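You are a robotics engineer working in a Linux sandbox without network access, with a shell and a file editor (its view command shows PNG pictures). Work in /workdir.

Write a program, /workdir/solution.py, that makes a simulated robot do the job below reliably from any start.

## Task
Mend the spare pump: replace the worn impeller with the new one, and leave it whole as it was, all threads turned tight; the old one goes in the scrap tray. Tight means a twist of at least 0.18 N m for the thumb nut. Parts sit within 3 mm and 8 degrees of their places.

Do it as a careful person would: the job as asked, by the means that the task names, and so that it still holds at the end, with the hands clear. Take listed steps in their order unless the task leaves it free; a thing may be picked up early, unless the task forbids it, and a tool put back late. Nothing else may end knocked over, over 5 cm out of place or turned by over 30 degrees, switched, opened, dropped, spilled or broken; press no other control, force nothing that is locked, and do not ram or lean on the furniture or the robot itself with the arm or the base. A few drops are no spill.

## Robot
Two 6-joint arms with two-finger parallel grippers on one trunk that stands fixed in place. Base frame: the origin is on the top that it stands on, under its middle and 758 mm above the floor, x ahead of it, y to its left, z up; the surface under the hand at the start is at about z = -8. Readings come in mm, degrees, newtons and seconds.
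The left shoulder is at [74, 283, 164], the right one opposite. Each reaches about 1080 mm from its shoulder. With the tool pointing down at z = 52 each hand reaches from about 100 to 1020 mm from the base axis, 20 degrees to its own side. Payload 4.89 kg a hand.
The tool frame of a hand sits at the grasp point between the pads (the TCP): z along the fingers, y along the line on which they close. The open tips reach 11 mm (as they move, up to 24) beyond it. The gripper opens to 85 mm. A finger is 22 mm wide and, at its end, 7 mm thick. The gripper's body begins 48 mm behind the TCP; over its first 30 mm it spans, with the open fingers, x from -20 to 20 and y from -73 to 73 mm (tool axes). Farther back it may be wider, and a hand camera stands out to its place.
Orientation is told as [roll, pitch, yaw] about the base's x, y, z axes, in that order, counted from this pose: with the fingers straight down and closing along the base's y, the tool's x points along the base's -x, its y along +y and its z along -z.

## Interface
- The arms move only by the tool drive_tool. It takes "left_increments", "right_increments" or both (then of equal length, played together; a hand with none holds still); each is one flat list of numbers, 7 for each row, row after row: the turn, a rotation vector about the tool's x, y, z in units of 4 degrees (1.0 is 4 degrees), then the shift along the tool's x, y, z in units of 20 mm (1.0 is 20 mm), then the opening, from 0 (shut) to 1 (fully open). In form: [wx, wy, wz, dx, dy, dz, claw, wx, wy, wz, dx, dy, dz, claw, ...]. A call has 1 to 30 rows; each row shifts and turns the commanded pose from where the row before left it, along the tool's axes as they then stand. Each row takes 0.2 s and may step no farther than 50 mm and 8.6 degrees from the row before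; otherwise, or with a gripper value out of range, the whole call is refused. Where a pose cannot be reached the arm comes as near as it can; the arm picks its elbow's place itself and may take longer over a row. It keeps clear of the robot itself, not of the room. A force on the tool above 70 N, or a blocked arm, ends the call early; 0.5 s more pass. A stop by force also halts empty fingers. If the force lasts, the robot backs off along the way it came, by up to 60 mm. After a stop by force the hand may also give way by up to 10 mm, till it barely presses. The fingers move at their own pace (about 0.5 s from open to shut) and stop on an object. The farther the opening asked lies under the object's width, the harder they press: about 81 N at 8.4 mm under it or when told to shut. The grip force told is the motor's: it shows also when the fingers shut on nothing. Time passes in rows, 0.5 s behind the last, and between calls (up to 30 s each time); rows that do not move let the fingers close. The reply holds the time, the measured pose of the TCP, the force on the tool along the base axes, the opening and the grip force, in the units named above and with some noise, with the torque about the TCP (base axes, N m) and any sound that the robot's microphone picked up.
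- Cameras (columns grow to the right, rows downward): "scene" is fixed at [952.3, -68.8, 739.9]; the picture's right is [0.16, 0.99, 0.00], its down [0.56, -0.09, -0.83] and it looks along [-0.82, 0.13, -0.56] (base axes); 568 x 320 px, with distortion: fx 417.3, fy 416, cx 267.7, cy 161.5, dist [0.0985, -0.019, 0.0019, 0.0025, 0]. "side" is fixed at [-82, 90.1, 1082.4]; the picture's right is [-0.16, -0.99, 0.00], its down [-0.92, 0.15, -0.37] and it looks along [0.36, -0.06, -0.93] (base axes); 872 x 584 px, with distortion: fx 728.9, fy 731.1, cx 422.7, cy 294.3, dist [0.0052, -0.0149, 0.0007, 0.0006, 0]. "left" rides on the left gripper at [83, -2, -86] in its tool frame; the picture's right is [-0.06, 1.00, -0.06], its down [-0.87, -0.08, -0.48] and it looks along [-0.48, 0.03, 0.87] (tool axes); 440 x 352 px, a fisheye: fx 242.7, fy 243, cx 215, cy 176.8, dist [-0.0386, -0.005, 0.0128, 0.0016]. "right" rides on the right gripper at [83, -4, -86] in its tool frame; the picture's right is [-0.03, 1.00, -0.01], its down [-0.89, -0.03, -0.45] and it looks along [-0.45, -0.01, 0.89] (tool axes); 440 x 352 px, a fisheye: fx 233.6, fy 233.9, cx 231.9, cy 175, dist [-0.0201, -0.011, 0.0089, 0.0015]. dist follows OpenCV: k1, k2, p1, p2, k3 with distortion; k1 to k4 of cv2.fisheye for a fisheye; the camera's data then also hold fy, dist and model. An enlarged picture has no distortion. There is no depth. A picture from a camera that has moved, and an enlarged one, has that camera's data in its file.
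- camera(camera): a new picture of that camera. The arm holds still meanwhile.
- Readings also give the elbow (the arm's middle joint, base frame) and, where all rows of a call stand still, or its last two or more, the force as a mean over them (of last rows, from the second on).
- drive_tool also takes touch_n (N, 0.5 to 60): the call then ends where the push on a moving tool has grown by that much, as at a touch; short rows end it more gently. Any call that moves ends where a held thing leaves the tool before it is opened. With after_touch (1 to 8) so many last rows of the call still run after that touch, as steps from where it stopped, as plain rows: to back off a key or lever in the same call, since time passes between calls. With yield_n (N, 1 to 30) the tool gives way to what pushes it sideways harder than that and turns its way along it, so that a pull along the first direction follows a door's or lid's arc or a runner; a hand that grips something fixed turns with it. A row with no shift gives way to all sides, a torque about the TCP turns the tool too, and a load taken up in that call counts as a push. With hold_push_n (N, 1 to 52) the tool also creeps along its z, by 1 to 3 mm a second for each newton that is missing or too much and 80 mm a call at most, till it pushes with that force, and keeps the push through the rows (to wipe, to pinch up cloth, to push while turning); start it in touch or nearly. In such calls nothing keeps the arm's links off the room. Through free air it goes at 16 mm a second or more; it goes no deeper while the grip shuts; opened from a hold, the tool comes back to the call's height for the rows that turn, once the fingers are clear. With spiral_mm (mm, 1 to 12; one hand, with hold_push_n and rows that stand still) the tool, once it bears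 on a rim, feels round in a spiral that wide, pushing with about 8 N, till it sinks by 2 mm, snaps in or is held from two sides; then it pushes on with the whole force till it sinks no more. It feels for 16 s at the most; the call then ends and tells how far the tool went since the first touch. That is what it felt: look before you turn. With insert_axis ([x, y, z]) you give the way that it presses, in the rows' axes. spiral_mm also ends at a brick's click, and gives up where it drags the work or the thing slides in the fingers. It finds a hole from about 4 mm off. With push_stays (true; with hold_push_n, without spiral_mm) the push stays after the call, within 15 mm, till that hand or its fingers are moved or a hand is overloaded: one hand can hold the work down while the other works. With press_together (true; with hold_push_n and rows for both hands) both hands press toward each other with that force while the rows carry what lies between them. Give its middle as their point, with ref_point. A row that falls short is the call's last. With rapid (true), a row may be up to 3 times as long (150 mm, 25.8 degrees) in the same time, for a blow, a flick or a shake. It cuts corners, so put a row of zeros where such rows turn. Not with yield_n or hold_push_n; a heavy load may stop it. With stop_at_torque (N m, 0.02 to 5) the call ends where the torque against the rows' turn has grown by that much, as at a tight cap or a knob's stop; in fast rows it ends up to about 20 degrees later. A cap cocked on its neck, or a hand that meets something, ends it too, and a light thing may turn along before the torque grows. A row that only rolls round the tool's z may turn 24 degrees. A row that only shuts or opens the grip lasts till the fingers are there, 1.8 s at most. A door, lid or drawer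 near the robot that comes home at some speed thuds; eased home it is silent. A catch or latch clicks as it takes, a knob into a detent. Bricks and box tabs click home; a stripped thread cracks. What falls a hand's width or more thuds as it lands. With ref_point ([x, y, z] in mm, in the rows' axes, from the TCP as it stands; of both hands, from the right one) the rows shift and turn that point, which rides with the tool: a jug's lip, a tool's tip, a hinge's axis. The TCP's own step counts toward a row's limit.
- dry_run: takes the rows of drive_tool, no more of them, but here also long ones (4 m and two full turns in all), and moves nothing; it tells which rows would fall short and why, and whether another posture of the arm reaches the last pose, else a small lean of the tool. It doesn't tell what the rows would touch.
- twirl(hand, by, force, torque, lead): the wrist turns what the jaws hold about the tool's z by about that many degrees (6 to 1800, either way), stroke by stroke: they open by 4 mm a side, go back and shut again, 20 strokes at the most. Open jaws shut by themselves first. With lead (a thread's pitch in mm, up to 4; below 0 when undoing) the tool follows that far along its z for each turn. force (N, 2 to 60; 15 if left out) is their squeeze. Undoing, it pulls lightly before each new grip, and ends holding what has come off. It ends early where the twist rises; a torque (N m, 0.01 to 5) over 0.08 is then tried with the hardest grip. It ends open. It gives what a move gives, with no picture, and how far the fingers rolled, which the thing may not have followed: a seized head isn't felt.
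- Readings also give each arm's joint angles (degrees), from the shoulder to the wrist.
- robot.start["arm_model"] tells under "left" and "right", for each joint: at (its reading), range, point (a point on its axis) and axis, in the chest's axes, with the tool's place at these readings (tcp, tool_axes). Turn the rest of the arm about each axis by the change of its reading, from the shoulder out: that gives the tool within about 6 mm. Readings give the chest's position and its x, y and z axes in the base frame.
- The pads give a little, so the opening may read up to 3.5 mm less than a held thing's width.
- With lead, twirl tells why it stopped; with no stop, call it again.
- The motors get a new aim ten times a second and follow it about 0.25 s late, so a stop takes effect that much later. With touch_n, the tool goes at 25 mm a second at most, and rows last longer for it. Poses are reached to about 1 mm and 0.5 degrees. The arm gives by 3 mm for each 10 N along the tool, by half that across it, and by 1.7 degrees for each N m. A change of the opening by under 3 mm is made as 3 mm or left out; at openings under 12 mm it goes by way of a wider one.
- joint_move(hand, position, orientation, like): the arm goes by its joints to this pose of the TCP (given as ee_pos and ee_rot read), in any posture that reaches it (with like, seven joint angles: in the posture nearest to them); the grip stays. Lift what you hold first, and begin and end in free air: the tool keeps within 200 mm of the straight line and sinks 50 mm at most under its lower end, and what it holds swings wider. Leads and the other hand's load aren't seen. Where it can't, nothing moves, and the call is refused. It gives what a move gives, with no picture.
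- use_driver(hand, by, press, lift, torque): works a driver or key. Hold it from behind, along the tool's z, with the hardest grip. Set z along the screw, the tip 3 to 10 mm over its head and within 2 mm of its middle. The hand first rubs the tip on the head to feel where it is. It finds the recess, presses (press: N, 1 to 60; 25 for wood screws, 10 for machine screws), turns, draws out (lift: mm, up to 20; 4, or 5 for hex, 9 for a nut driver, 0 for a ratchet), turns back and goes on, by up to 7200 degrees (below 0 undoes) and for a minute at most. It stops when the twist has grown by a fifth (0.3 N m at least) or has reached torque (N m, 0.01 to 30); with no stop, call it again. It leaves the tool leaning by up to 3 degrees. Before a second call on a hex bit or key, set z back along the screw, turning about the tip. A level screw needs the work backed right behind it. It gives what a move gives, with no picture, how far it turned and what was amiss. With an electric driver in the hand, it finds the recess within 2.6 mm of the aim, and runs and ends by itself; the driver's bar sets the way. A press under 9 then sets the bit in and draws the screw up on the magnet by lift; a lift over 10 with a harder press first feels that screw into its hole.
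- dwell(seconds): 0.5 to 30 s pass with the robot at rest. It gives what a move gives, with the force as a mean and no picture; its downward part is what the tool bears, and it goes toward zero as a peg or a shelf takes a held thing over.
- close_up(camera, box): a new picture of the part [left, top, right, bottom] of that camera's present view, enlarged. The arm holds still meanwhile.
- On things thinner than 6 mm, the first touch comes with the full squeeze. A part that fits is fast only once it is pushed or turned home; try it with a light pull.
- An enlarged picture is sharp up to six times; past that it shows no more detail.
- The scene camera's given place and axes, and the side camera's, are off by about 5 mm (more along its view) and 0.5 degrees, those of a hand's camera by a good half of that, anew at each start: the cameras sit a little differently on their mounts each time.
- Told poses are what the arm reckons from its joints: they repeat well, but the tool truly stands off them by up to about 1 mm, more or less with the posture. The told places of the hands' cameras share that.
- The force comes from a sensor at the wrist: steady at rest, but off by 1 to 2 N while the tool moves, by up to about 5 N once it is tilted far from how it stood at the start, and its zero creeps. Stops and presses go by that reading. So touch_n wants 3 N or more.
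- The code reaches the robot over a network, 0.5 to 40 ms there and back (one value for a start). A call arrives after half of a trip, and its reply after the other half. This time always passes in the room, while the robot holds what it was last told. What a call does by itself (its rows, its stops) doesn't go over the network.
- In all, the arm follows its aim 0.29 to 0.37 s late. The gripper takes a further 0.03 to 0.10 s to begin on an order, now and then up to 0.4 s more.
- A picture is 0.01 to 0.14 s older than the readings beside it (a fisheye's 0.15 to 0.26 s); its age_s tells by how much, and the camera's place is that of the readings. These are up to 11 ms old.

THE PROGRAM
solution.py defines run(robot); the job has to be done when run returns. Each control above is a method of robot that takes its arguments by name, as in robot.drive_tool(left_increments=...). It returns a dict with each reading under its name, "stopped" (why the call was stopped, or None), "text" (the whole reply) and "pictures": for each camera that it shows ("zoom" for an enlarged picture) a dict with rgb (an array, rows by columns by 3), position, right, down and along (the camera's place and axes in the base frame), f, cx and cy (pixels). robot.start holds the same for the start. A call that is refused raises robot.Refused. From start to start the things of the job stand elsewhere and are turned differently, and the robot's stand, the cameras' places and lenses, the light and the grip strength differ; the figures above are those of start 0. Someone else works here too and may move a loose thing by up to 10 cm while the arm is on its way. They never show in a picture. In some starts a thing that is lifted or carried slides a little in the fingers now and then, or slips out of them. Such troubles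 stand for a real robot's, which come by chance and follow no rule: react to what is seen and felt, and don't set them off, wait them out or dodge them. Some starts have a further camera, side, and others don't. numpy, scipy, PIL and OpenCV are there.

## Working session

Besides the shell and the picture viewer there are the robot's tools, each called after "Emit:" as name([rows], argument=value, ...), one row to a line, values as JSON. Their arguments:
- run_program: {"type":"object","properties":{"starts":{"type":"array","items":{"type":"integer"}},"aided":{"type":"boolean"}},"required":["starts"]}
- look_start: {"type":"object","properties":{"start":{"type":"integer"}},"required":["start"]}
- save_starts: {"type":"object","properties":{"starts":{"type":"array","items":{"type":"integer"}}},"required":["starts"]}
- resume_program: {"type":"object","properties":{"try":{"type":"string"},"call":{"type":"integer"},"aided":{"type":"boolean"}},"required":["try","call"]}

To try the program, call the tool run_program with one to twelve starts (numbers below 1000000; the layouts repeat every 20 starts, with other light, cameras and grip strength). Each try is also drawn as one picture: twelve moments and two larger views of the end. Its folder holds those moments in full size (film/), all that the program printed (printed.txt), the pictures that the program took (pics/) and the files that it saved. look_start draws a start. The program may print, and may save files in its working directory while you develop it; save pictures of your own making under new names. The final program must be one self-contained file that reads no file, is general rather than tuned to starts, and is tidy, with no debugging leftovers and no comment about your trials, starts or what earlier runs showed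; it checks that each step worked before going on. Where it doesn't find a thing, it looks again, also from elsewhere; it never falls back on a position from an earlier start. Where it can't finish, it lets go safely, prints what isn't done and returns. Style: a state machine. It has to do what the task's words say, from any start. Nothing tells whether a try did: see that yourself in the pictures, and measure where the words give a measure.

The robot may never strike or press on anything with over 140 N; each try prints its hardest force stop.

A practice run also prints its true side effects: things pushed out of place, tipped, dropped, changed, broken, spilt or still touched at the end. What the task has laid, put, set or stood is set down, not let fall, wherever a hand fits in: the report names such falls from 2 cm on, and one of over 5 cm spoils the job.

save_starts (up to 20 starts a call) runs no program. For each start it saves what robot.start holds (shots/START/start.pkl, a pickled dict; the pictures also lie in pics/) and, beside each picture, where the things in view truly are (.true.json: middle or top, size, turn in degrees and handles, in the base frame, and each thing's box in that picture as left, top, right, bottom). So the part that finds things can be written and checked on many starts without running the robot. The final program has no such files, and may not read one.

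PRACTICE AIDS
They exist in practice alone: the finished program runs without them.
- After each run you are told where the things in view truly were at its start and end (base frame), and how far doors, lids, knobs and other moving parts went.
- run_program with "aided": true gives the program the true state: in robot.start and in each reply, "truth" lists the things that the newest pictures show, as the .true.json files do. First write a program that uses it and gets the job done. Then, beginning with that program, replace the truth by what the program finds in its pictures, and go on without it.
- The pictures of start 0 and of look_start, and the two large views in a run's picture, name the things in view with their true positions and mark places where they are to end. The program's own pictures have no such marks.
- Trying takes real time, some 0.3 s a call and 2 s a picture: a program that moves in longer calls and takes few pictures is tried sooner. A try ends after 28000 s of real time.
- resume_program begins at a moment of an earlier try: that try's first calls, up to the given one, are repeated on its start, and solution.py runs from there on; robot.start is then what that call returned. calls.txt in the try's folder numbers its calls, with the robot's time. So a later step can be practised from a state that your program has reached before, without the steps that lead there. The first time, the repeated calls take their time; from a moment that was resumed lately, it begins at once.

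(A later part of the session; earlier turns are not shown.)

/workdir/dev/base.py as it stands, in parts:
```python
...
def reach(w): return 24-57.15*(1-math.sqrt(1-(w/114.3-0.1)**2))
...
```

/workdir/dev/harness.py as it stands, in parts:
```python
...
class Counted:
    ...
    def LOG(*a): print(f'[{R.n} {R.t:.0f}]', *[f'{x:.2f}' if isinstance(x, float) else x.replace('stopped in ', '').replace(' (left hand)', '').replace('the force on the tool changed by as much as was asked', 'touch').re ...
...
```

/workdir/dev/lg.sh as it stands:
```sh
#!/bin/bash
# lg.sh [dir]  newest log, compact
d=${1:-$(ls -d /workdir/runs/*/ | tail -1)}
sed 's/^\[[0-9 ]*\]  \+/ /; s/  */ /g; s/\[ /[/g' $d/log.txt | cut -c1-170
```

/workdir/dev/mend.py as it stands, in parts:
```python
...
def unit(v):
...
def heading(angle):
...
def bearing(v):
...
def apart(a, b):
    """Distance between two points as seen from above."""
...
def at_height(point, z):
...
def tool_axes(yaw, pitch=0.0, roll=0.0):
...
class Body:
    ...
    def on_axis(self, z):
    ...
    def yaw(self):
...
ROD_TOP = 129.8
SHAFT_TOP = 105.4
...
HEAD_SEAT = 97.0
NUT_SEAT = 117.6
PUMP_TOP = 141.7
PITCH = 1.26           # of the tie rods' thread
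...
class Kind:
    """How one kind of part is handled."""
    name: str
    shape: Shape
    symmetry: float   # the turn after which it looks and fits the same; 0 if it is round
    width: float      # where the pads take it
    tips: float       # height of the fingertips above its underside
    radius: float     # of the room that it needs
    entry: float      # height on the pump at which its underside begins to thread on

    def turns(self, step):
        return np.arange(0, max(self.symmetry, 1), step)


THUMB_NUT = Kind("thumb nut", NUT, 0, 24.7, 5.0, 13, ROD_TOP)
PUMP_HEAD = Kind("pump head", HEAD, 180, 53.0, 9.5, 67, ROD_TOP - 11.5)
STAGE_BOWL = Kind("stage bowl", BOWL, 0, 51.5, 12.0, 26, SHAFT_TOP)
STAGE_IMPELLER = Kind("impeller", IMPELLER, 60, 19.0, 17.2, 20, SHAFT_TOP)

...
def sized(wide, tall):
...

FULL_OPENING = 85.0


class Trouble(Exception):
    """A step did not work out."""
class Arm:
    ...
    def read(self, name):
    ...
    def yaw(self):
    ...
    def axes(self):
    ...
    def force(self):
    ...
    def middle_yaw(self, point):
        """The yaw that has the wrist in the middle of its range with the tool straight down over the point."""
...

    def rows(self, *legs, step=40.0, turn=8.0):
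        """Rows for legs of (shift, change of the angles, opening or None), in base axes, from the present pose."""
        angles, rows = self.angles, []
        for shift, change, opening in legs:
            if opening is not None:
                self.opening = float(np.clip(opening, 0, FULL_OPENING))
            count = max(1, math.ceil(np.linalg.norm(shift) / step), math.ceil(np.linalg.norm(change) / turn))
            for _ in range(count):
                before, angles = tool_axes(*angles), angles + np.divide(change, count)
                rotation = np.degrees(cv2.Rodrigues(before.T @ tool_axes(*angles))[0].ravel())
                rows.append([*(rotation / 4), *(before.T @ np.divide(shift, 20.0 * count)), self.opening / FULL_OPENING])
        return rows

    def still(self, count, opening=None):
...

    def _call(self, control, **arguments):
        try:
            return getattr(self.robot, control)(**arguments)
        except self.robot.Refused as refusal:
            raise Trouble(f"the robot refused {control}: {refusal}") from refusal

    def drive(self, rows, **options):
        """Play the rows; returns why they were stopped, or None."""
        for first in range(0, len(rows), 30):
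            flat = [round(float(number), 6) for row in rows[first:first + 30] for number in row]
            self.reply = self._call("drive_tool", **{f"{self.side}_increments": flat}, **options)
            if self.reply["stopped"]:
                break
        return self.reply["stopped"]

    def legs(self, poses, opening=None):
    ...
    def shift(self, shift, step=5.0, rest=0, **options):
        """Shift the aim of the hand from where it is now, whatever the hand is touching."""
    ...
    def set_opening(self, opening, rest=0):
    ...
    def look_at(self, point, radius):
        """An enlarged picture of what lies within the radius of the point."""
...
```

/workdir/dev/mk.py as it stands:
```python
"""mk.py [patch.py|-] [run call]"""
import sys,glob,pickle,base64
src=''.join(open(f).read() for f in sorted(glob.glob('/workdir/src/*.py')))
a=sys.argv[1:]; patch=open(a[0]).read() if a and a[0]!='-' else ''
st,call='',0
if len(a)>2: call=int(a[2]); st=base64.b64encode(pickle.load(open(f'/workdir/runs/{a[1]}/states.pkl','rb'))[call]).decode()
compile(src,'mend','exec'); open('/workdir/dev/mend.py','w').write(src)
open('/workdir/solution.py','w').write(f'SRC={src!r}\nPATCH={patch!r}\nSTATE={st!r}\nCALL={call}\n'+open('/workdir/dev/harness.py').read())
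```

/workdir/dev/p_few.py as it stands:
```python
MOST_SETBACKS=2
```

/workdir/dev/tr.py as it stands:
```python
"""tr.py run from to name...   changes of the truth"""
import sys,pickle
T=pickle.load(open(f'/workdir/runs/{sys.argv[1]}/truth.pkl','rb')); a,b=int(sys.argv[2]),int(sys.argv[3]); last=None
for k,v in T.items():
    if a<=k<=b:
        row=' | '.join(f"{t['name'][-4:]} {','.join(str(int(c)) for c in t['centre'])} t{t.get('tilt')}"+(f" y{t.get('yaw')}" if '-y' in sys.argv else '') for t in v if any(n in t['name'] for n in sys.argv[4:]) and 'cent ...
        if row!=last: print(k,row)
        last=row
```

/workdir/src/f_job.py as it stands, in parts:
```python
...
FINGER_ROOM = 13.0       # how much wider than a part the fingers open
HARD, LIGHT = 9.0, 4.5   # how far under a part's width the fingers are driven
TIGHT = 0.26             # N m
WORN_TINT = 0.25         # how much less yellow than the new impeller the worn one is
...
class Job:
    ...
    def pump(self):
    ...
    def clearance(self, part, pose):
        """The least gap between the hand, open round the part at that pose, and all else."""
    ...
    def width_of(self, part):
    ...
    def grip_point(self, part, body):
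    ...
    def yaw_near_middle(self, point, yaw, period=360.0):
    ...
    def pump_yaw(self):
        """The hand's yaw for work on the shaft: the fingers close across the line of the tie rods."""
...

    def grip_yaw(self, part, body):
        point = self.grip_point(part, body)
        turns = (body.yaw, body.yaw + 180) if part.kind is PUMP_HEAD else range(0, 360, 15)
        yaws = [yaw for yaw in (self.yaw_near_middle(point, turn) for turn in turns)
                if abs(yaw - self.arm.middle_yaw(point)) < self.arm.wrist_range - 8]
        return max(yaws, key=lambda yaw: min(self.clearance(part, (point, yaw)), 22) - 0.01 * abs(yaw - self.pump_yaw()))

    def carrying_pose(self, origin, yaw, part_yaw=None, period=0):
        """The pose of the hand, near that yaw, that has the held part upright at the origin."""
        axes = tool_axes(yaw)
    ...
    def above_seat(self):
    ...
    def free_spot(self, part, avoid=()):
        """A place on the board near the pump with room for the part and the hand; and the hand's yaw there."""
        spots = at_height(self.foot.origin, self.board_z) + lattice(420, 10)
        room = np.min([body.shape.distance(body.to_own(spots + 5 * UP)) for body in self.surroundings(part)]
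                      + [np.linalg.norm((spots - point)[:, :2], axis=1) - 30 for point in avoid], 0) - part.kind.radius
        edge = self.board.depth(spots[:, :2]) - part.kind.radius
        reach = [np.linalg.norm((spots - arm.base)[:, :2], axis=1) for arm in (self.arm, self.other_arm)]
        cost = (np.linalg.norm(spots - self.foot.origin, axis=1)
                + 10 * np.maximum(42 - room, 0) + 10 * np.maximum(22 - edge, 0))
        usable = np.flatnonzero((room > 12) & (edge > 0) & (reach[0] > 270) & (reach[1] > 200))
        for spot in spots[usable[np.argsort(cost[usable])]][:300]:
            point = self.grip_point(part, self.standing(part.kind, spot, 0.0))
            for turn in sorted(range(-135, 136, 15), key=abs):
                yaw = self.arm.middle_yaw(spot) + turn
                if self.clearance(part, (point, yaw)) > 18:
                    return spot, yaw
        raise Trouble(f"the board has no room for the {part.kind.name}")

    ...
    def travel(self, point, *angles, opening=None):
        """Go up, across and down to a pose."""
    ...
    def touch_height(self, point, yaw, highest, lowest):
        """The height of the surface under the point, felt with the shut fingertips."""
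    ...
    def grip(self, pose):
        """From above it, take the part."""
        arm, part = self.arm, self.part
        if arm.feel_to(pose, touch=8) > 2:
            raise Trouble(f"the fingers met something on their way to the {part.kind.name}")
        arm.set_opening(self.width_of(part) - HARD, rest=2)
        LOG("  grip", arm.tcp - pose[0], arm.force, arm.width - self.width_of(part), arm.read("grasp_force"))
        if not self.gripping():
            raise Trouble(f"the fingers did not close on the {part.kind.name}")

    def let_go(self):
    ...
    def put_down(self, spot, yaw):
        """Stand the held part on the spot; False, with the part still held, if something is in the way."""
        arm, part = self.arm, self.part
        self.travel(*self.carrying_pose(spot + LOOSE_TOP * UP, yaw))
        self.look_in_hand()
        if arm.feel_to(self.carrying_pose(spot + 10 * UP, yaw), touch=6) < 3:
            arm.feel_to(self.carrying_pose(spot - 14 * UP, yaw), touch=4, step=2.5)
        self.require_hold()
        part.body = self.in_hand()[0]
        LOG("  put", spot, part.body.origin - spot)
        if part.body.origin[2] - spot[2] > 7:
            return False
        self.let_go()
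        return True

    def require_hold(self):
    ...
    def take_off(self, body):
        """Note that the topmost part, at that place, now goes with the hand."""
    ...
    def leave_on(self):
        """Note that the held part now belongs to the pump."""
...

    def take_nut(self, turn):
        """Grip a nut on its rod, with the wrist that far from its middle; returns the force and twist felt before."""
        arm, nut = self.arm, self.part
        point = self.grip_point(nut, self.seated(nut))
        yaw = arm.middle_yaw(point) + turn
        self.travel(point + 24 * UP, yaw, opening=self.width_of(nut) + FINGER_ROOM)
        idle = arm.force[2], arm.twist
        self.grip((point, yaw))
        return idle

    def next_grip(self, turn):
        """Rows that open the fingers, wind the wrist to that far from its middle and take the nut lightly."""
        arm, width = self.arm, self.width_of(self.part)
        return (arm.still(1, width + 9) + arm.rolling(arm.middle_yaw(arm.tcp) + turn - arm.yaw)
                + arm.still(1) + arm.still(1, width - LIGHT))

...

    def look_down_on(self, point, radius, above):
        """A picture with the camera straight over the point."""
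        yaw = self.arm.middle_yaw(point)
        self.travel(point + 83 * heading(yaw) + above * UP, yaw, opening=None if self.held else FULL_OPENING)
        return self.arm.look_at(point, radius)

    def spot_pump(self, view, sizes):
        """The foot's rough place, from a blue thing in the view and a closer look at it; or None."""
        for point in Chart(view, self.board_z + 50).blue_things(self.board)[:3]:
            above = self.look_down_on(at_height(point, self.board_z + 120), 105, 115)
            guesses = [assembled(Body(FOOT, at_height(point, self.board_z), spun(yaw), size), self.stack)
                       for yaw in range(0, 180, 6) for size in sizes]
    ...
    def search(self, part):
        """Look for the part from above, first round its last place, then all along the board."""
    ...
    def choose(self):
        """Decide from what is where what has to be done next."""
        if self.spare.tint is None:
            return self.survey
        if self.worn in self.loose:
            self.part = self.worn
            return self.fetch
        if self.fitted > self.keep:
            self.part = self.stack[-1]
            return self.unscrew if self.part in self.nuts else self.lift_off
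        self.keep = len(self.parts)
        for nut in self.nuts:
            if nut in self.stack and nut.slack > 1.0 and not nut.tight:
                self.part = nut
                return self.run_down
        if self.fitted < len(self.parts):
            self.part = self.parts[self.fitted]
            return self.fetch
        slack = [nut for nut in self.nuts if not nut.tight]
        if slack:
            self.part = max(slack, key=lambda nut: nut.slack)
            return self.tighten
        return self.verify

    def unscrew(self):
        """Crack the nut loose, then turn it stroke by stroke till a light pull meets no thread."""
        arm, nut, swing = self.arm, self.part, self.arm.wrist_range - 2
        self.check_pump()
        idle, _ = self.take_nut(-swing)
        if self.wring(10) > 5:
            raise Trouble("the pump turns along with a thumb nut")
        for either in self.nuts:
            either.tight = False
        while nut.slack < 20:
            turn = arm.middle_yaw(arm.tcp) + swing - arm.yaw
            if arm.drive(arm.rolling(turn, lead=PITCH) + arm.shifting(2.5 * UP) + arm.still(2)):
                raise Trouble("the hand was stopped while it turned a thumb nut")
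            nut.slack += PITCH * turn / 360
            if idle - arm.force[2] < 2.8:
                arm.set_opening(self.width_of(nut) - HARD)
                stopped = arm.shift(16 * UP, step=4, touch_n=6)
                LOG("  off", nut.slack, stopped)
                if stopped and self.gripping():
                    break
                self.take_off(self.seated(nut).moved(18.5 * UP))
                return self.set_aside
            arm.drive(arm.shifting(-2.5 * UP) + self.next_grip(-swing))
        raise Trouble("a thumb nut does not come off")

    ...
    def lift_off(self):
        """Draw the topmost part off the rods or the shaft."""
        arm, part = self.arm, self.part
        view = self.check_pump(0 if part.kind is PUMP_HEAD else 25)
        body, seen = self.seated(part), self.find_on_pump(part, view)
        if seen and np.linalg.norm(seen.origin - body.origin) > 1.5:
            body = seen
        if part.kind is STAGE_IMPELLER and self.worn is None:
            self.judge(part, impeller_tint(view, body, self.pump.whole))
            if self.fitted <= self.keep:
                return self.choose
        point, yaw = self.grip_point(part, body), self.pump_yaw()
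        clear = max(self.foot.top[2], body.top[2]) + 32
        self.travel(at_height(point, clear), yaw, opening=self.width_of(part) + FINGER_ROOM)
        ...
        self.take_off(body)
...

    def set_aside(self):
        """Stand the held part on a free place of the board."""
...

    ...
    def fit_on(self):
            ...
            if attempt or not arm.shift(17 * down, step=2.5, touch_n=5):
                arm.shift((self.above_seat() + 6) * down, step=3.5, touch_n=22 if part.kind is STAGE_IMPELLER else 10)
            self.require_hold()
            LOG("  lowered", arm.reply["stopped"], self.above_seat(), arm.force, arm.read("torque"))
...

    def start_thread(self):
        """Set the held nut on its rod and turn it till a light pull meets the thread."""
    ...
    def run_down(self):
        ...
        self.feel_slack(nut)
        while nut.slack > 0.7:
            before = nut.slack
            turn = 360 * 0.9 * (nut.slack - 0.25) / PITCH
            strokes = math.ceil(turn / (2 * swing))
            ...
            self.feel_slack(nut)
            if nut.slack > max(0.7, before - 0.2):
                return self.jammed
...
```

```bash
cd /workdir && cat > dev/ed.py <<'E'
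def sub(path, old, new, count=1):
    path='/workdir/src/'+path+'.py'; s=open(path).read()
    assert s.count(old)>=1 and (count==0 or s.count(old)==count), (s.count(old), old)
    open(path,'w').write(s.replace(old,new))
def method(path, name, new):
    """replace a whole method (4-space indent)"""
    import re
    path='/workdir/src/'+path+'.py'; s=open(path).read()
    m=re.search(r'^    def '+name+r'\(.*?(?=^    def |^    @|^    # ---|^\S|\Z)', s, re.S|re.M); assert m, name
    old=m.group(0); tail=old[len(old.rstrip('\n')):]
    open(path,'w').write(s[:m.start()]+(new.strip('\n')+tail if new.strip() else '')+s[m.end():])
E
cp -r src dev/src_v2 && cat > /tmp/e.py <<'E'
import sys; sys.path.insert(0,'/workdir/dev')
from ed import *
sub('c_parts','NUT_SEAT = 117.6\nPUMP_TOP = 141.7','NUT_SEAT = 117.9\nPUMP_TOP = 141.0')
sub('c_parts','''    width: float      # where the pads take it
''','''    facing: float     # the hand's yaw, from the part's, that lays the pads on its flats
    width: float      # where the pads take it
''')
sub('c_parts','''begins to thread on
''','''begins to thread on
    play: float       # how many degrees it may be twisted to and fro there
''')
sub('c_parts','NUT, 0, 24.7, 5.0, 13, ROD_TOP)','NUT, 0, 0, 24.7, 5.0, 13, ROD_TOP, 4.0)')
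sub('c_parts','HEAD, 180, 53.0, 9.5, 67, ROD_TOP - 11.5)','HEAD, 180, 0, 53.0, 9.5, 67, ROD_TOP - 11.5, 0.5)')
sub('c_parts','BOWL, 0, 51.5, 12.0, 26, SHAFT_TOP)','BOWL, 0, 0, 51.5, 12.0, 26, SHAFT_TOP, 2.0)')
sub('c_parts','IMPELLER, 60, 19.0, 17.2, 20, SHAFT_TOP)','IMPELLER, 60, 30, 17.0, 17.2, 20, SHAFT_TOP, 4.0)')
sub('e_arm','''    def _call(self''','''    def swaying(self, shift, angle, step):
        """Rows that shift the hand while the wrist twists to and fro by the angle."""
        count = math.ceil(np.linalg.norm(shift) / step / 4)
        return self.rows(*[(shift / count / 4, (side * angle, 0, 0), None) for side in (1, -1, -1, 1) * count])

    def _call(self''')
sub('e_arm','''    def rows(self''','''    def reaches(self, pose):
        wrist = pose[0] - HAND_LENGTH * tool_axes(*pose[1:])[:, 2]
        return (WRIST_NEAR < apart(wrist, self.base) < WRIST_FAR
                and abs(pose[1] - self.middle_yaw(wrist)) < self.wrist_range - 8)

    def rows(self''')
sub('e_arm','FULL_OPENING = 85.0\n','''FULL_OPENING = 85.0
HAND_LENGTH = 242.0                 # from the wrist to the TCP
WRIST_NEAR, WRIST_FAR = 250.0, 850.0  # from the arm's base, as seen from above
''')
method('e_arm','move','''
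    def move(self, *poses, opening=None, rest=0):
        """Go through free air by way of poses (point, yaw[, pitch[, roll]]); slowly where the way leads down."""
        rows = []
        for leg in self.legs(poses, opening):
            step = 10.0 if unit(leg[0])[2] < -0.9 else 40.0
            rows += self.still(1 if rows else 0) + self.rows(leg, step=step, turn=20.0)
        stopped = self.drive(rows + self.still(rest), rapid=True)
        if stopped or np.linalg.norm(self.tcp - poses[-1][0]) > 8 or abs(self.yaw - poses[-1][1]) > 5:
            raise Trouble(f"the {self.side} hand did not get to {np.round(poses[-1][0])}: {stopped or 'it fell short'}")
''')
sub('e_arm','''range(0, len(rows), 30):
            flat = [round(float(number), 6) for row in rows[first:first + 30]''','''range(0, len(rows), 28):
            flat = [round(float(number), 6) for row in rows[first:first + 28]''')
sub('f_job','''HARD, LIGHT = 9.0, 4.5   # how far under a part's width the fingers are driven''','''LIGHT_GRIP = 4.5         # how far under a nut's width the fingers are driven to spin it''')
sub('f_job','width - LIGHT))','width - LIGHT_GRIP))')
sub('f_job','arm.set_opening(self.width_of(part) - HARD, rest=2)','arm.set_opening(0, rest=2)')
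sub('f_job','arm.set_opening(self.width_of(nut) - HARD)','arm.set_opening(0)')
method('f_job','grip_yaw','''
    def grip_yaw(self, part, body):
        kind, point = part.kind, self.grip_point(part, body)
        yaws = [self.yaw_near_middle(point, body.yaw + kind.facing + turn) for turn in range(0, 360, kind.symmetry or 15)]
        yaws = [yaw for yaw in yaws if self.arm.reaches((point, yaw))]
        if not yaws:
            raise Trouble(f"the {kind.name} is out of reach")
        return max(yaws, key=lambda yaw: min(self.clearance(part, (point, yaw)), 22) - 0.01 * abs(yaw - self.pump_yaw()))
''')
sub('f_job','''10 * np.maximum(22 - edge, 0))''','''10 * np.maximum(22 - edge, 0) + np.maximum(340 - reach[0], 0))''')
method('f_job','look_down_on','''
    def look_down_on(self, point, radius, above):
        """A picture with the camera straight over the point, or as near to that as the arm gets."""
        arm = self.arm
        outward = heading(bearing(point - arm.base))
        eye = at_height(arm.base, point[2] + above) + np.clip(apart(point, arm.base), WRIST_NEAR - 30, WRIST_FAR) * outward
        yaws = (arm.middle_yaw(eye) + turn for turn in (0, 50, 100))
        self.travel(*next(filter(arm.reaches, ((eye + 83 * heading(yaw), yaw) for yaw in yaws))),
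                    opening=None if self.held else FULL_OPENING)
        return arm.look_at(point, radius)
''')
sub('f_job','''    def take_nut(self''','''    def draw_off(self):
        """Work the held part up and off the shaft or the rods, never pulling hard enough to lift the pump."""
        arm, part, up = self.arm, self.part, self.foot.axes[:, 2]
        clear = (part.kind.entry - part.seat[2]) * self.foot.scale[2] + 6
        for attempt in range(6):
            rise = clear + 2 - self.above_seat()
            if rise < 2 or not arm.drive(arm.swaying(rise * up, part.kind.play, 0.8 if attempt else 1.3), touch_n=13):
                return
            self.require_hold()
            LOG("  STUCK", self.above_seat(), arm.force, arm.read("torque"))
            arm.drive(arm.swaying((0.3 * min(arm.force[2], 0) - 0.3) * up, 1.8 * part.kind.play, 0.5) + arm.still(2))
            if arm.force[2] < -14:
                break
        arm.drive(arm.still(6), hold_push_n=2)
        self.leave_on()
        self.keep = min(self.keep, self.fitted - 1)
        raise Trouble(f"the {part.kind.name} is stuck")

    def take_nut(self''')
s=open('/workdir/src/f_job.py').read()
a=s.index("        point, yaw = self.grip_point(part, body), self.pump_yaw()\n"); b=s.index("    def set_aside")
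s=s[:a]+'''        point, yaw = self.grip_point(part, body), self.pump_yaw() + part.kind.facing
        clear = max(self.foot.top[2], body.top[2]) + 32
        self.travel(at_height(point, clear), yaw, opening=self.width_of(part) + FINGER_ROOM)
        self.grip((point, yaw))
        self.take_off(body)
        self.draw_off()
        return self.discard if part is self.worn else self.set_aside

'''+s[b:]
open('/workdir/src/f_job.py','w').write(s)
sub('f_job','''                arm.shift((self.above_seat() + 6) * down, step=3.5, touch_n=22 if part.kind is STAGE_IMPELLER else 10)
''','''                arm.drive(arm.swaying((self.above_seat() + 8) * down, part.kind.play, 1.5), touch_n=16)
''')
sub('f_job','''                    self.let_go()
                    return self.choose
            if part.kind.symmetry''','''                    self.let_go()
                    return self.check_height if part.kind is PUMP_HEAD else self.choose
            if part.kind.symmetry''')
sub('f_job','''    def start_thread(self''','''    def check_height(self):
        """Feel whether the pump is as tall as it was. No nut cocks the head now, so this also tells the nuts' seats."""
        top = self.foot.on_axis(PUMP_TOP)
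        height = self.touch_height(top, self.pump_yaw(), top[2] + 10, top[2] - 10)
        LOG("  height", height - top[2])
        if height > top[2] + 2:
            self.keep = 0
            raise Trouble("the pump stands too tall: a part is not on its seat")
        self.foot = replace(self.foot, scale=sized(self.foot.scale[0], (height - self.board_z) / PUMP_TOP))
        return self.choose

    def start_thread(self''')
sub('f_job','nut.slack > 1.0 and not nut.tight','nut.slack > NEARLY_DOWN and not nut.tight')
sub('f_job','while nut.slack > 0.7:','while nut.slack > NEARLY_DOWN:')
sub('f_job','0.9 * (nut.slack - 0.25)','0.95 * (nut.slack - NEARLY_DOWN / 2)')
sub('f_job','max(0.7, before - 0.2)','max(NEARLY_DOWN, before - 0.2)')
sub('f_job','''TIGHT = 0.26 ''','''NEARLY_DOWN = 1.1        # from this far above their seats, the nuts are turned in turns
TIGHT = 0.26 ''')
E
python3 /tmp/e.py && python3 dev/mk.py dev/p_few.py
```

```text
(no output)
```

Emit:
run_program(starts=[0,1,2,3,5,6], aided=true)

```text
start 0: the program ran to its end; ended at 901 s after 377 calls; force stops 0; side effects: none; picture: runs/023_start0/film.png
truly, at the start (base frame, mm): spare pump foot middle [226.0, 86.0, 68.0], turned -146.0 degrees; impeller middle [204.0, -75.0, 13.0], turned 151.0 degrees; stage bowl middle [226.0, 86.0, 62.0], turned -146.0 degrees; stage bowl middle [226.0, 86.0, 91.0], turned -146.0 degrees; pump head middle [226.0, 86.0, 125.0], turned -146.0 degrees; thumb nut middle [265.0, 112.0, 135.0], turned 136.0 degrees; thumb nut middle [187.0, 60.0, 133.0], turned -44.0 degrees; scrap top [119.0, -225.0, 4.0], turned 80.0 degrees; spare pump leaflet middle [429.0, -286.0, 118.0], turned -107.0 degrees; grey primer tin middle [577.0, 124.0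, 63.0], turned -66.0 degrees
truly, at the end (base frame, mm): spare pump foot middle [227.0, 84.0, 68.0], turned -149.0 degrees; impeller middle [227.0, 84.0, 59.0], turned 93.0 degrees; stage bowl middle [227.0, 83.0, 62.0], turned 52.0 degrees; stage bowl middle [227.0, 83.0, 91.0], turned 121.0 degrees; pump head middle [227.0, 83.0, 125.0], turned -149.0 degrees; thumb nut middle [267.0, 108.0, 132.0], turned 70.0 degrees; thumb nut middle [187.0, 60.0, 132.0], turned -162.0 degrees; worn impeller middle [120.0, -227.0, 17.0], turned 60.0 degrees; scrap top [119.0, -226.0, 4.0], turned 80.0 degrees; pump parts board middle [241.0, 60.0, -4.0], turned -106.0 degrees
END ok 377

start 1: the program ran to its end; ended at 811 s after 396 calls; force stops 0; side effects: none; picture: runs/023_start1/film.png
truly, at the start (base frame, mm): spare pump foot middle [225.0, 33.0, 74.0], turned -84.0 degrees; impeller middle [237.0, 151.0, 19.0], turned -26.0 degrees; stage bowl middle [225.0, 33.0, 68.0], turned -84.0 degrees; stage bowl middle [225.0, 33.0, 97.0], turned -84.0 degrees; pump head middle [225.0, 32.0, 132.0], turned -84.0 degrees; thumb nut middle [219.0, 82.0, 141.0], turned -102.0 degrees; thumb nut middle [230.0, -17.0, 138.0], turned -84.0 degrees; scrap top [207.0, -237.0, 9.0], turned -8.0 degrees; spare pump leaflet middle [494.0, -213.0, 124.0], turned -92.0 degrees; sprats tin middle [510.0, 117.0, 47.0], turned -155.0 degrees; scrap tray middle [207.0, -237.0, 17.0], turned -8.0 degrees
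truly, at the end (base frame, mm): spare pump foot middle [226.0, 32.0, 74.0], turned -83.0 degrees; impeller middle [226.0, 32.0, 65.0], turned -80.0 degrees; stage bowl middle [226.0, 32.0, 68.0], turned -10.0 degrees; stage bowl middle [226.0, 31.0, 97.0], turned -4.0 degrees; pump head middle [226.0, 31.0, 131.0], turned -82.0 degrees; thumb nut middle [231.0, -17.0, 139.0], turned -57.0 degrees; thumb nut middle [340.0, 117.0, 18.0], turned -43.0 degrees; worn impeller middle [208.0, -238.0, 22.0], turned -120.0 degrees; scrap top [207.0, -237.0, 9.0], turned -8.0 degrees; pump parts board middle [257.0, 73.0, 1.0], turned -92.0 degrees; sprats tin middle [510.0, 117.0, 47.0], turned -155.0 degrees; spare pump leaflet middle [494.0, -213.0, 124.0], turned -92.0 degrees
set_aside: the left hand did not get to [325. 102.  91.]: stopped in row 13 (left hand): the held thing left the tool; the commanded pose is now the measured one
fit_on: the pump does not look as it should
fetch: the thumb nut is not to be found
fetch: the thumb nut is not to be found
fetch: the thumb nut is not to be found
Not done
END ok 396

start 2: the program ran to its end; ended at 920 s after 375 calls; force stops 0; side effects: none; picture: runs/023_start2/film.png
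truly, at the start (base frame, mm): spare pump foot middle [308.0, -80.0, 65.0], turned -85.0 degrees; impeller middle [290.0, 90.0, 13.0], turned 51.0 degrees; stage bowl middle [308.0, -80.0, 60.0], turned -85.0 degrees; stage bowl middle [308.0, -80.0, 86.0], turned -85.0 degrees; pump head middle [308.0, -80.0, 119.0], turned -85.0 degrees; thumb nut middle [303.0, -32.0, 128.0], turned -159.0 degrees; thumb nut middle [312.0, -128.0, 128.0], turned 89.0 degrees; scrap top [232.0, -271.0, 4.0], turned 85.0 degrees; spare pump leaflet middle [539.0, -194.0, 121.0], turned -92.0 degrees; preserve jar middle [601.0, 363.0, 106.0], turned -36.0 degrees
truly, at the end (base frame, mm): spare pump foot middle [308.0, -80.0, 65.0], turned -85.0 degrees; impeller middle [307.0, -80.0, 83.0], turned 39.0 degrees; stage bowl middle [307.0, -80.0, 60.0], turned -29.0 degrees; stage bowl middle [307.0, -80.0, 86.0], turned -7.0 degrees; pump head middle [306.0, -79.0, 119.0], turned -85.0 degrees; thumb nut middle [303.0, -32.0, 126.0], turned -7.0 degrees; thumb nut middle [311.0, -127.0, 126.0], turned -22.0 degrees; worn impeller middle [232.0, -272.0, 17.0], turned -120.0 degrees; scrap top [232.0, -271.0, 4.0], turned 85.0 degrees; pump parts board middle [290.0, 33.0, -4.0], turned -91.0 degrees
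fetch: the fingers did not close on the impeller
END ok 375

start 3: the program ran to its end; ended at 638 s after 244 calls; force stops 0; side effects: none; picture: runs/023_start3/film.png
truly, at the start (base frame, mm): spare pump foot middle [240.0, 15.0, 62.0], turned -80.0 degrees; impeller middle [307.0, 235.0, 13.0], turned -66.0 degrees; stage bowl middle [240.0, 15.0, 57.0], turned -80.0 degrees; stage bowl middle [240.0, 15.0, 82.0], turned -80.0 degrees; pump head middle [240.0, 14.0, 114.0], turned -80.0 degrees; thumb nut middle [232.0, 60.0, 121.0], turned 19.0 degrees; thumb nut middle [248.0, -30.0, 120.0], turned -80.0 degrees; scrap top [189.0, -234.0, 4.0], turned -100.0 degrees; spare pump leaflet middle [487.0, -199.0, 115.0], turned -92.0 degrees; preserve jar middle [562.0, 510.0, 102.0], turned 5.0 degrees; scrap tray middle [189.0, -234.0, 13.0], turned -100.0 degrees
truly, at the end (base frame, mm): spare pump foot middle [238.0, 23.0, 62.0], turned -83.0 degrees; impeller middle [238.0, 22.0, 54.0], turned -83.0 degrees; stage bowl middle [237.0, 23.0, 57.0], turned -54.0 degrees; stage bowl middle [237.0, 23.0, 82.0], turned -59.0 degrees; pump head middle [237.0, 23.0, 113.0], turned -83.0 degrees; thumb nut middle [330.0, 75.0, 8.0], turned 77.0 degrees; thumb nut middle [251.0, -106.0, 8.0], turned 19.0 degrees; worn impeller middle [188.0, -234.0, 17.0], turned -120.0 degrees; scrap top [189.0, -234.0, 4.0], turned -100.0 degrees; pump parts board middle [264.0, 67.0, -3.0], turned -94.0 degrees; spare pump leaflet middle [487.0, -199.0, 115.0], turned -92.0 degrees
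fetch: the fingers met something on their way to the thumb nut
fetch: the fingers met something on their way to the thumb nut
fetch: the fingers met something on their way to the thumb nut
Not done
END ok 244

start 5: the program ran to its end; ended at 767 s after 335 calls; force stops 0; side effects: none; picture: runs/023_start5/film.png
truly, at the start (base frame, mm): spare pump foot middle [352.0, 74.0, 63.0], turned -72.0 degrees; stage bowl middle [351.0, 74.0, 58.0], turned -72.0 degrees; impeller middle [345.0, -113.0, 13.0], turned -58.0 degrees; stage bowl middle [351.0, 74.0, 84.0], turned -72.0 degrees; pump head middle [352.0, 73.0, 116.0], turned -72.0 degrees; thumb nut middle [337.0, 119.0, 124.0], turned 74.0 degrees; thumb nut middle [366.0, 29.0, 122.0], turned -72.0 degrees; scrap top [255.0, -72.0, 4.0], turned -141.0 degrees; spare pump leaflet middle [607.0, -220.0, 119.0], turned -80.0 degrees; sprats tin middle [567.0, 266.0, 42.0], turned -77.0 degrees; pump parts board middle [314.0, -7.0, -4.0], turned -81.0 degrees
truly, at the end (base frame, mm): spare pump foot middle [351.0, 73.0, 63.0], turned -72.0 degrees; stage bowl middle [352.0, 73.0, 58.0], turned -72.0 degrees; impeller middle [351.0, 73.0, 80.0], turned -82.0 degrees; stage bowl middle [352.0, 73.0, 84.0], turned -19.0 degrees; pump head middle [352.0, 73.0, 115.0], turned -72.0 degrees; thumb nut middle [337.0, 118.0, 122.0], turned -62.0 degrees; thumb nut middle [365.0, 28.0, 122.0], turned 45.0 degrees; worn impeller middle [255.0, -73.0, 16.0], turned -120.0 degrees; scrap top [256.0, -72.0, 4.0], turned -141.0 degrees; scrap tray middle [256.0, -72.0, 13.0], turned -141.0 degrees; pump parts board middle [314.0, -8.0, -4.0], turned -81.0 degrees
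set_aside: the left hand did not get to [321. 194.  85.]: stopped in row 27 (left hand): the held thing left the tool; the commanded pose is now the measured one
END ok 335

start 6: the program ran to its end; ended at 819 s after 325 calls; force stops 0; side effects: none; picture: runs/023_start6/film.png
truly, at the start (base frame, mm): spare pump foot middle [338.0, -107.0, 63.0], turned -91.0 degrees; stage bowl middle [337.0, -107.0, 58.0], turned -91.0 degrees; impeller middle [324.0, 16.0, 14.0], turned 22.0 degrees; stage bowl middle [337.0, -107.0, 83.0], turned -91.0 degrees; pump head middle [337.0, -107.0, 114.0], turned -91.0 degrees; thumb nut middle [338.0, -60.0, 122.0], turned 169.0 degrees; thumb nut middle [337.0, -154.0, 121.0], turned -91.0 degrees; scrap top [238.0, -366.0, 5.0], turned 76.0 degrees; spare pump leaflet middle [525.0, -296.0, 118.0], turned -95.0 degrees; putty carton middle [550.0, 30.0, 88.0], turned 12.0 degrees; scrap tray middle [238.0, -366.0, 13.0], turned 76.0 degrees; pump parts board middle [295.0, -73.0, -2.0], turned -94.0 degrees
truly, at the end (base frame, mm): spare pump foot middle [337.0, -106.0, 63.0], turned -93.0 degrees; stage bowl middle [337.0, -106.0, 58.0], turned -93.0 degrees; impeller middle [337.0, -106.0, 80.0], turned 28.0 degrees; stage bowl middle [337.0, -106.0, 83.0], turned -15.0 degrees; pump head middle [337.0, -106.0, 114.0], turned -93.0 degrees; thumb nut middle [339.0, -59.0, 121.0], turned -49.0 degrees; thumb nut middle [334.0, -153.0, 121.0], turned 9.0 degrees; worn impeller middle [239.0, -365.0, 18.0], turned -120.0 degrees; scrap top [238.0, -366.0, 5.0], turned 76.0 degrees; putty carton middle [550.0, 30.0, 88.0], turned 12.0 degrees; pump parts board middle [296.0, -73.0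, -2.0], turned -94.0 degrees
END ok 325
```

```bash
cd /workdir; for s in 0 2 5 6; do echo "--- $s"; dev/lg.sh runs/023_start$s | grep -E "TROUBLE|STUCK|WIGG|SPIRAL|SLID|height|STOPPED|bears|wring -7|turned|askew|!!" | sed -E 's/(wring -7 [A-Za-z]+ twist [-0-9.]+ pump [-0-9.]+).*/\1/'| tr '\n' ';' ; echo; dev/lg.sh runs/023_start$s | tail -4 | grep slack| tr '\n' ';'; done
```

```text
--- 0
[230 588] == check_height pump head; height -0.07; turned -90.30 False; turned -89.90 False; turned -90.40 False; bears -29.90 0.02; wring -7 None twist 0.22 pump -0.58; wring -7 None twist 0.39 pump -0.09; wring -7 None twist 0.21 pump -0.31; wring -7 None twist 0.36 pump -2.49; turned -57.10 True; bears -3.30 0.03; wring -7 None twist 0.23 pump -0.09; wring -7 None twist 0.11 pump -0.06; wring -7 None twist 0.13 pump 0.12; wring -7 None twist 0.21 pump -0.19; wring -7 None twist 0.39 pump -0.06; wring -7 None twist 0.50 pump -0.18; turned -44.70 True;
 slack 0.11; slack 0.35;--- 2
 SLID;[139 389] TROUBLE the fingers did not close on the impeller;[229 597] == check_height pump head; height -0.04; turned -89.90 False; turned -90.30 False; bears -77.90 0.00; wring -7 None twist 0.15 pump 0.18; wring -7 None twist 0.07 pump -0.10; wring -7 None twist 0.16 pump 0.24; wring -7 None twist 0.28 pump -0.32; wring -7 None twist 0.51 pump 0.13; turned -111.70 True; bears -2.50 0.01; wring -7 None twist 0.12 pump 0.13; wring -7 None twist 0.14 pump -0.20; wring -7 None twist 0.21 pump 0.20; wring -7 None twist 0.26 pump -0.09; wring -7 None twist 0.18 pump -0.08; wring -7 None twist 0.25 pump -0.06; wring -7 None twist 0.36 pump -0.33; wring -7 None twist 0.37 pump 0.04; turned -57.00 True;
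 slack 0.26; slack 0.10;--- 5
 !! row 27: the held thing left the tool;[67 204] TROUBLE the left hand did not get to [321. 194. 85.]: row 27: the held thing left the tool; askew 0.31 [3.85 0.2 1.08] 6.35; SLID; STUCK 7.40 [0.8 -0.2 -0.4] [0.03, 0.09, -0.02]; WIGGLED row 16: torque -0.66;[166 432] == check_height pump head; height -0.38; turned -90.30 False; turned -90.20 False; turned -89.90 False; bears -71.90 0.02; wring -7 None twist 0.10 pump 0.09; wring -7 None twist 0.10 pump 0.05; wring -7 None twist 0.16 pump -0.11; wring -7 None twist 0.20 pump 0.15; wring -7 None twist 0.19 pump -0.01; wring -7 None twist 0.34 pump -0.12; wring -7 None twist 0.25 pump 0.11; wring -7 None twist 0.28 pump 0.04; wring -7 None twist 0.19 pump 0.09; wring -7 None twist 0.22 pump 0.05; wring -7 None twist 0.37 pump -0.03; turned -147.80 True; bears -13.70 0.01; wring -7 None twist 0.09 pump -0.13; wring -7 None twist 0.15 pump 0.01; wring -7 None twist 0.16 pump 0.08; wring -7 None twist 0.13 pump -0.00; wring -7 None twist 0.14 pump 0.01; wring -7 None twist 0.16 pump 0.06; wring -7 None twist 0.18 pump -0.10; wring -7 None twist 0.18 pump -0.02; wring -7 None twist 0.19 pump 0.13; wring -7 None twist 0.24 pump -0.01; wring -7 None twist 0.24 pump -0.23; wring -7 None twist 0.26 pump 0.23; wring -7 None twist 0.30 pump -0.07; wring -7 None twist 0.35 pump 0.06; turned -110.80 True;
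 slack 0.12; slack 0.23;--- 6
 SLID; SLID;[180 487] == check_height pump head; height -0.38; turned -89.50 False; bears -69.00 0.00; wring -7 None twist 0.16 pump -0.35; wring -7 None twist 0.24 pump 0.08; wring -7 None twist 0.18 pump -0.02; wring -7 None twist 0.40 pump 0.06; wring -7 None twist 0.50 pump -0.20; turned -102.40 True; bears -5.30 -0.01; wring -7 None twist 0.17 pump -0.23; wring -7 None twist 0.22 pump -0.12; wring -7 None twist 0.24 pump -0.05; wring -7 None twist 0.21 pump -0.02; wring -7 None twist 0.18 pump -0.11; wring -7 None twist 0.34 pump -0.49; wring -7 None twist 0.48 pump -0.68; turned -52.90 True;
 slack 0.44; slack 0.39;
```

```bash
cd /workdir && for s in 1 3 2 5; do echo "--- $s"; grep -B3 -A9 TROUBLE runs/023_start$s/log.txt | grep -v "== choose" | sed 's/  */ /g; s/\[ /[/g; s/^\[\([0-9]*\) [0-9]*\]/\1/' | cut -c1-130 | head -$((s==1?44:14)); done
```

```text
--- 1
72 == set_aside thumb nut
73 !! row 13: the held thing left the tool
73 ! {'heard': 'thud'}
73 TROUBLE the left hand did not get to [325. 102. 91.]: row 13: the held thing left the tool
73 == recover thumb nut
75 == find_lost thumb nut
77 pump 5 0.91 [0.93 0.37 -0.11] -0.96
81 pump 5 0.86 [-0.06 0.03 -0.13] -0.08
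81 on pump 0.16 [0.1 0.32 0.01] -0.00
81 askew 0.25 [-3.09 1.75 9.79] 5.54
83 search [325.64 101.58 6.09] [[430.0, -350.0], [431.0, -92.0], [241.0, 145.0], [312.0, -282.0], [339.0, 26.0], [344.0, 112.0]]
84 recognise 0.16 [347.83 108.13 6.08] [3.83 -3.87 -0. ] 0.00
85 recognise 0.41 [340.65 24.06 6.05] [1.65 -1.94 -0.03] 0.00
--
244 pump 4 0.66 [0.4 -1.07 0.01] 0.18
248 pump 4 0.58 [0.12 1.26 -0.09] -0.45
248 pump 3 0.54 [-0.88 1.46 -0.16] -0.37
248 TROUBLE the pump does not look as it should
248 == recover pump head
249 == set_aside pump head
251 in hand 0.30 [-0.2 -0.95 0.07] 0.30 0.44 slid 0.95 [0.04 0.46 5.07] 0.58 w 0.69
251 SLID
253 put [266.34 221.01 6.09] [0.01 -0.03 0.41]
254 == fetch pump head
256 recognise 0.96 [266.58 221.01 6.42] [0.23 0.03 0.33] 164.07
259 grip [0.33 -0.01 -0.23] [-0.63 0.61 1.17] 0.69 37.40
--
337 recognise 0.26 [427.35 -91.21 6.1 ] [18.35 -9.21 0.01] 0.00
338 recognise 0.00 [145. 378. 6.09] [-4. -24. 0.] 0.00
339 recognise 0.28 [419.54 -204.76 6.06] [-2.9 15.66 -0.03] -0.00
339 TROUBLE the thumb nut is not to be found
339 == recover thumb nut
341 == fetch thumb nut
343 recognise 0.05 [355.41 18.65 6.11] [18.68 -12.92 0.02] -0.00
345 search [336.73 31.57 6.09] [[421.0, -350.0], [429.0, -232.0], [428.0, -90.0], [312.0, -283.0], [344.0, 111.0]]
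346 recognise 0.21 [347.17 105.66 6.09] [3.17 -5.34 0.01] 0.00
347 recognise 0.08 [303.55 -260.07 6.07] [-8.47 23.34 -0.01] 0.00
348 recognise 0.28 [425.4 -84.61 6.06] [-3. 5.59 -0.02] 0.00
349 recognise 0.24 [437.63 -228.05 6.12] [8.99 3.52 0.03] -0.00
--
365 recognise 0.28 [426.9 -91.28 6.05] [17.9 -6.28 -0.04] 0.00
366 recognise 0.00 [145. 378. 6.09] [-4. -24. 0.] 0.00
367 recognise 0.25 [419.31 -204.44 6.07] [-5.69 10.56 -0.02] -0.00
367 TROUBLE the thumb nut is not to be found
--- 3
225 == fetch thumb nut
227 recognise 0.81 [251.27 -105.29 1.3 ] [0.16 0.16 0.01] -0.00
229 TROUBLE the fingers met something on their way to the thumb nut
229 == recover thumb nut
232 == fetch thumb nut
234 recognise 0.83 [251.28 -105.6 1.28] [0.02 -0.31 -0.01] 0.00
236 TROUBLE the fingers met something on their way to the thumb nut
236 == recover thumb nut
239 == fetch thumb nut
241 recognise 0.82 [251.32 -105.28 1.28] [0.03 0.33 -0. ] 0.00
243 TROUBLE the fingers met something on their way to the thumb nut
243 == give_up thumb nut
243 == retreat thumb nut
--- 2
133 == fetch impeller
136 recognise 0.79 [289.85 90.3 0.23] [-0.23 -0.14 0.04] 50.30
139 grip [-0.05 0. 0.16] [-0.25 0.39 0.02] -16.95 66.60
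139 TROUBLE the fingers did not close on the impeller
139 == recover impeller
142 == fetch impeller
144 recognise 0.03 [283.76 75.14 0.19] [-6.09 -15.16 0.01] 49.94
146 search [289.85 90.3 0.23] [[355.0, 19.0], [219.0, 46.0], [264.0, 196.0], [469.0, -175.0], [448.0, -65.0], [404.0, -171.0], [17
147 recognise 0.88 [217.89 49.61 0.33] [-1.11 3.61 0.15] 41.98
149 recognise 0.81 [217.64 50.64 0.27] [-0.24 1.03 0.08] 42.30
152 grip [0.26 -0.34 -0.08] [-1.21 -0.37 -0.1 ] -0.15 84.10
152 == fit_on impeller
--- 5
66 off 6.39 None
66 == set_aside thumb nut
67 !! row 27: the held thing left the tool
67 TROUBLE the left hand did not get to [321. 194. 85.]: row 27: the held thing left the tool
67 == recover thumb nut
69 == find_lost thumb nut
71 pump 5 0.89 [0.03 -0.03 -0.15] -0.73
75 pump 5 0.83 [-0.1 -0.45 -0.3 ] 0.01
75 on pump 0.17 [0.35 -0.31 0.01] -0.00
75 askew 0.31 [3.85 0.2 1.08] 6.35
77 search [321.16 195.21 1.09] [[347.0, -104.0], [424.0, -9.0], [323.0, 192.0], [496.0, -113.0], [408.0, 82.0], [485.0, -29.0], [2
78 recognise 0.81 [321.34 195.61 1.07] [-1.66 3.61 -0.02] 0.00
```

```bash
cd /workdir && cat > dev/l.sh <<'E'
#!/bin/bash
# l.sh run from to
awk -v a=$2 -v b=$3 '{n=substr($1,2)+0} n>=a && n<=b' /workdir/runs/$1/log.txt | grep -v "== choose" | sed 's/  */ /g; s/\[ /[/g; s/^\[\([0-9]*\) [0-9]*\]/\1/' | cut -c1-${4:-140}
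E
chmod +x dev/l.sh; python3 dev/tr.py 023_start3 1 244 foot -y | head -12; dev/l.sh 023_start3 17 17; dev/l.sh 023_start3 38 48; sed -n 226,230p runs/023_start3/calls.txt | cut -c1-200; echo; python3 dev/tr.py 023_start1 72 90 nut -y; dev/l.sh 023_start1 85 96;  dev/l.sh 023_start1 236 244; python3 dev/tr.py 023_start1 240 250 foot -y;  python3 dev/sv.py 4 350 023_start3 227n 023_start1 84n 244 248
```

```text
1 foot 240,15,62 t0 y-80.0
37 foot 240,15,62 t0 y-79.0
64 foot 241,15,62 t0 y-79.0
230 foot 241,16,62 t0 y-79.0
237 foot 240,16,62 t0 y-80.0
238 foot 240,17,62 t0 y-80.0
244 foot 238,23,62 t0 y-83.0
17 calib 0.82 [240.31 15.06 1.29] 100.38 0.21 [0.96 0.95] [-2.77 1.1 1.04 -0.3 0.31 0.24] [-0.43 1.45]
17 == inspect_spare impeller
40 off 7.26 None
40 == set_aside thumb nut
43 in hand 0.81 [-0.88 0.83 0.08] 0.22 0.00 slid 0.84 [-0.9 1.03 0.2 ] 1.06 w -0.05
45 put [330.52 75.1 1.29] [0.26 -0.03 0.78]
46 == unscrew thumb nut
48 pump 6 0.81 [-0.11 0.26 -0.02] -0.10
226 594.1 s drive_tool
227 594.1 s close_up
228 595.7 s drive_tool
229 598.2 s drive_tool
230 599.6 s drive_tool

72  nut 336,32,14 t0 y-89.0 |  nut 231,-16,166 t0 y72.0
73  nut 336,32,14 t0 y-89.0 |  nut 340,118,18 t90 y-43.0
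85 recognise 0.41 [340.65 24.06 6.05] [1.65 -1.94 -0.03] 0.00
86 recognise 0.29 [249.21 148.98 6.08] [8.21 3.98 -0. ] 0.00
87 recognise 0.06 [313.7 -295.04 6.08] [1.64 -12.79 -0.01] -0.00
89 search [257.67 72.05] [[239.0, 142.0], [415.0, -226.0], [346.0, -249.0], [343.0, 113.0], [304.0, -282.0], [336.0, 26.0], [149.0, 62.0], [
90 recognise 0.16 [342.97 107. 6.07] [-0.03 -6. -0.02] 0.00
91 recognise 0.38 [337.7 23.34 6.06] [1.7 -2.66 -0.02] 0.00
92 recognise 0.46 [242.55 154.49 6.09] [3.55 12.49 -0. ] -0.00
93 recognise 0.15 [271.48 -27.48 6.08] [7.48 22.52 -0.01] -0.00
95 search [264.11 256.44] [[243.0, 152.0], [424.0, -220.0], [344.0, 116.0], [149.0, 403.0], [409.0, -85.0]]
96 recognise 0.28 [345. 116.78 6.05] [1. 0.78 -0.03] 0.00
237 == fetch pump head
239 recognise 0.91 [286.9 272.39 6.36] [0.58 -0.42 0.27] -3.37
242 grip [0.3 0.41 -0.17] [-0.51 0.54 1.12] 0.69 37.50
242 == fit_on pump head
244 pump 4 0.66 [0.4 -1.07 0.01] 0.18
240 foot 225,33,74 t0 y-84.0
```

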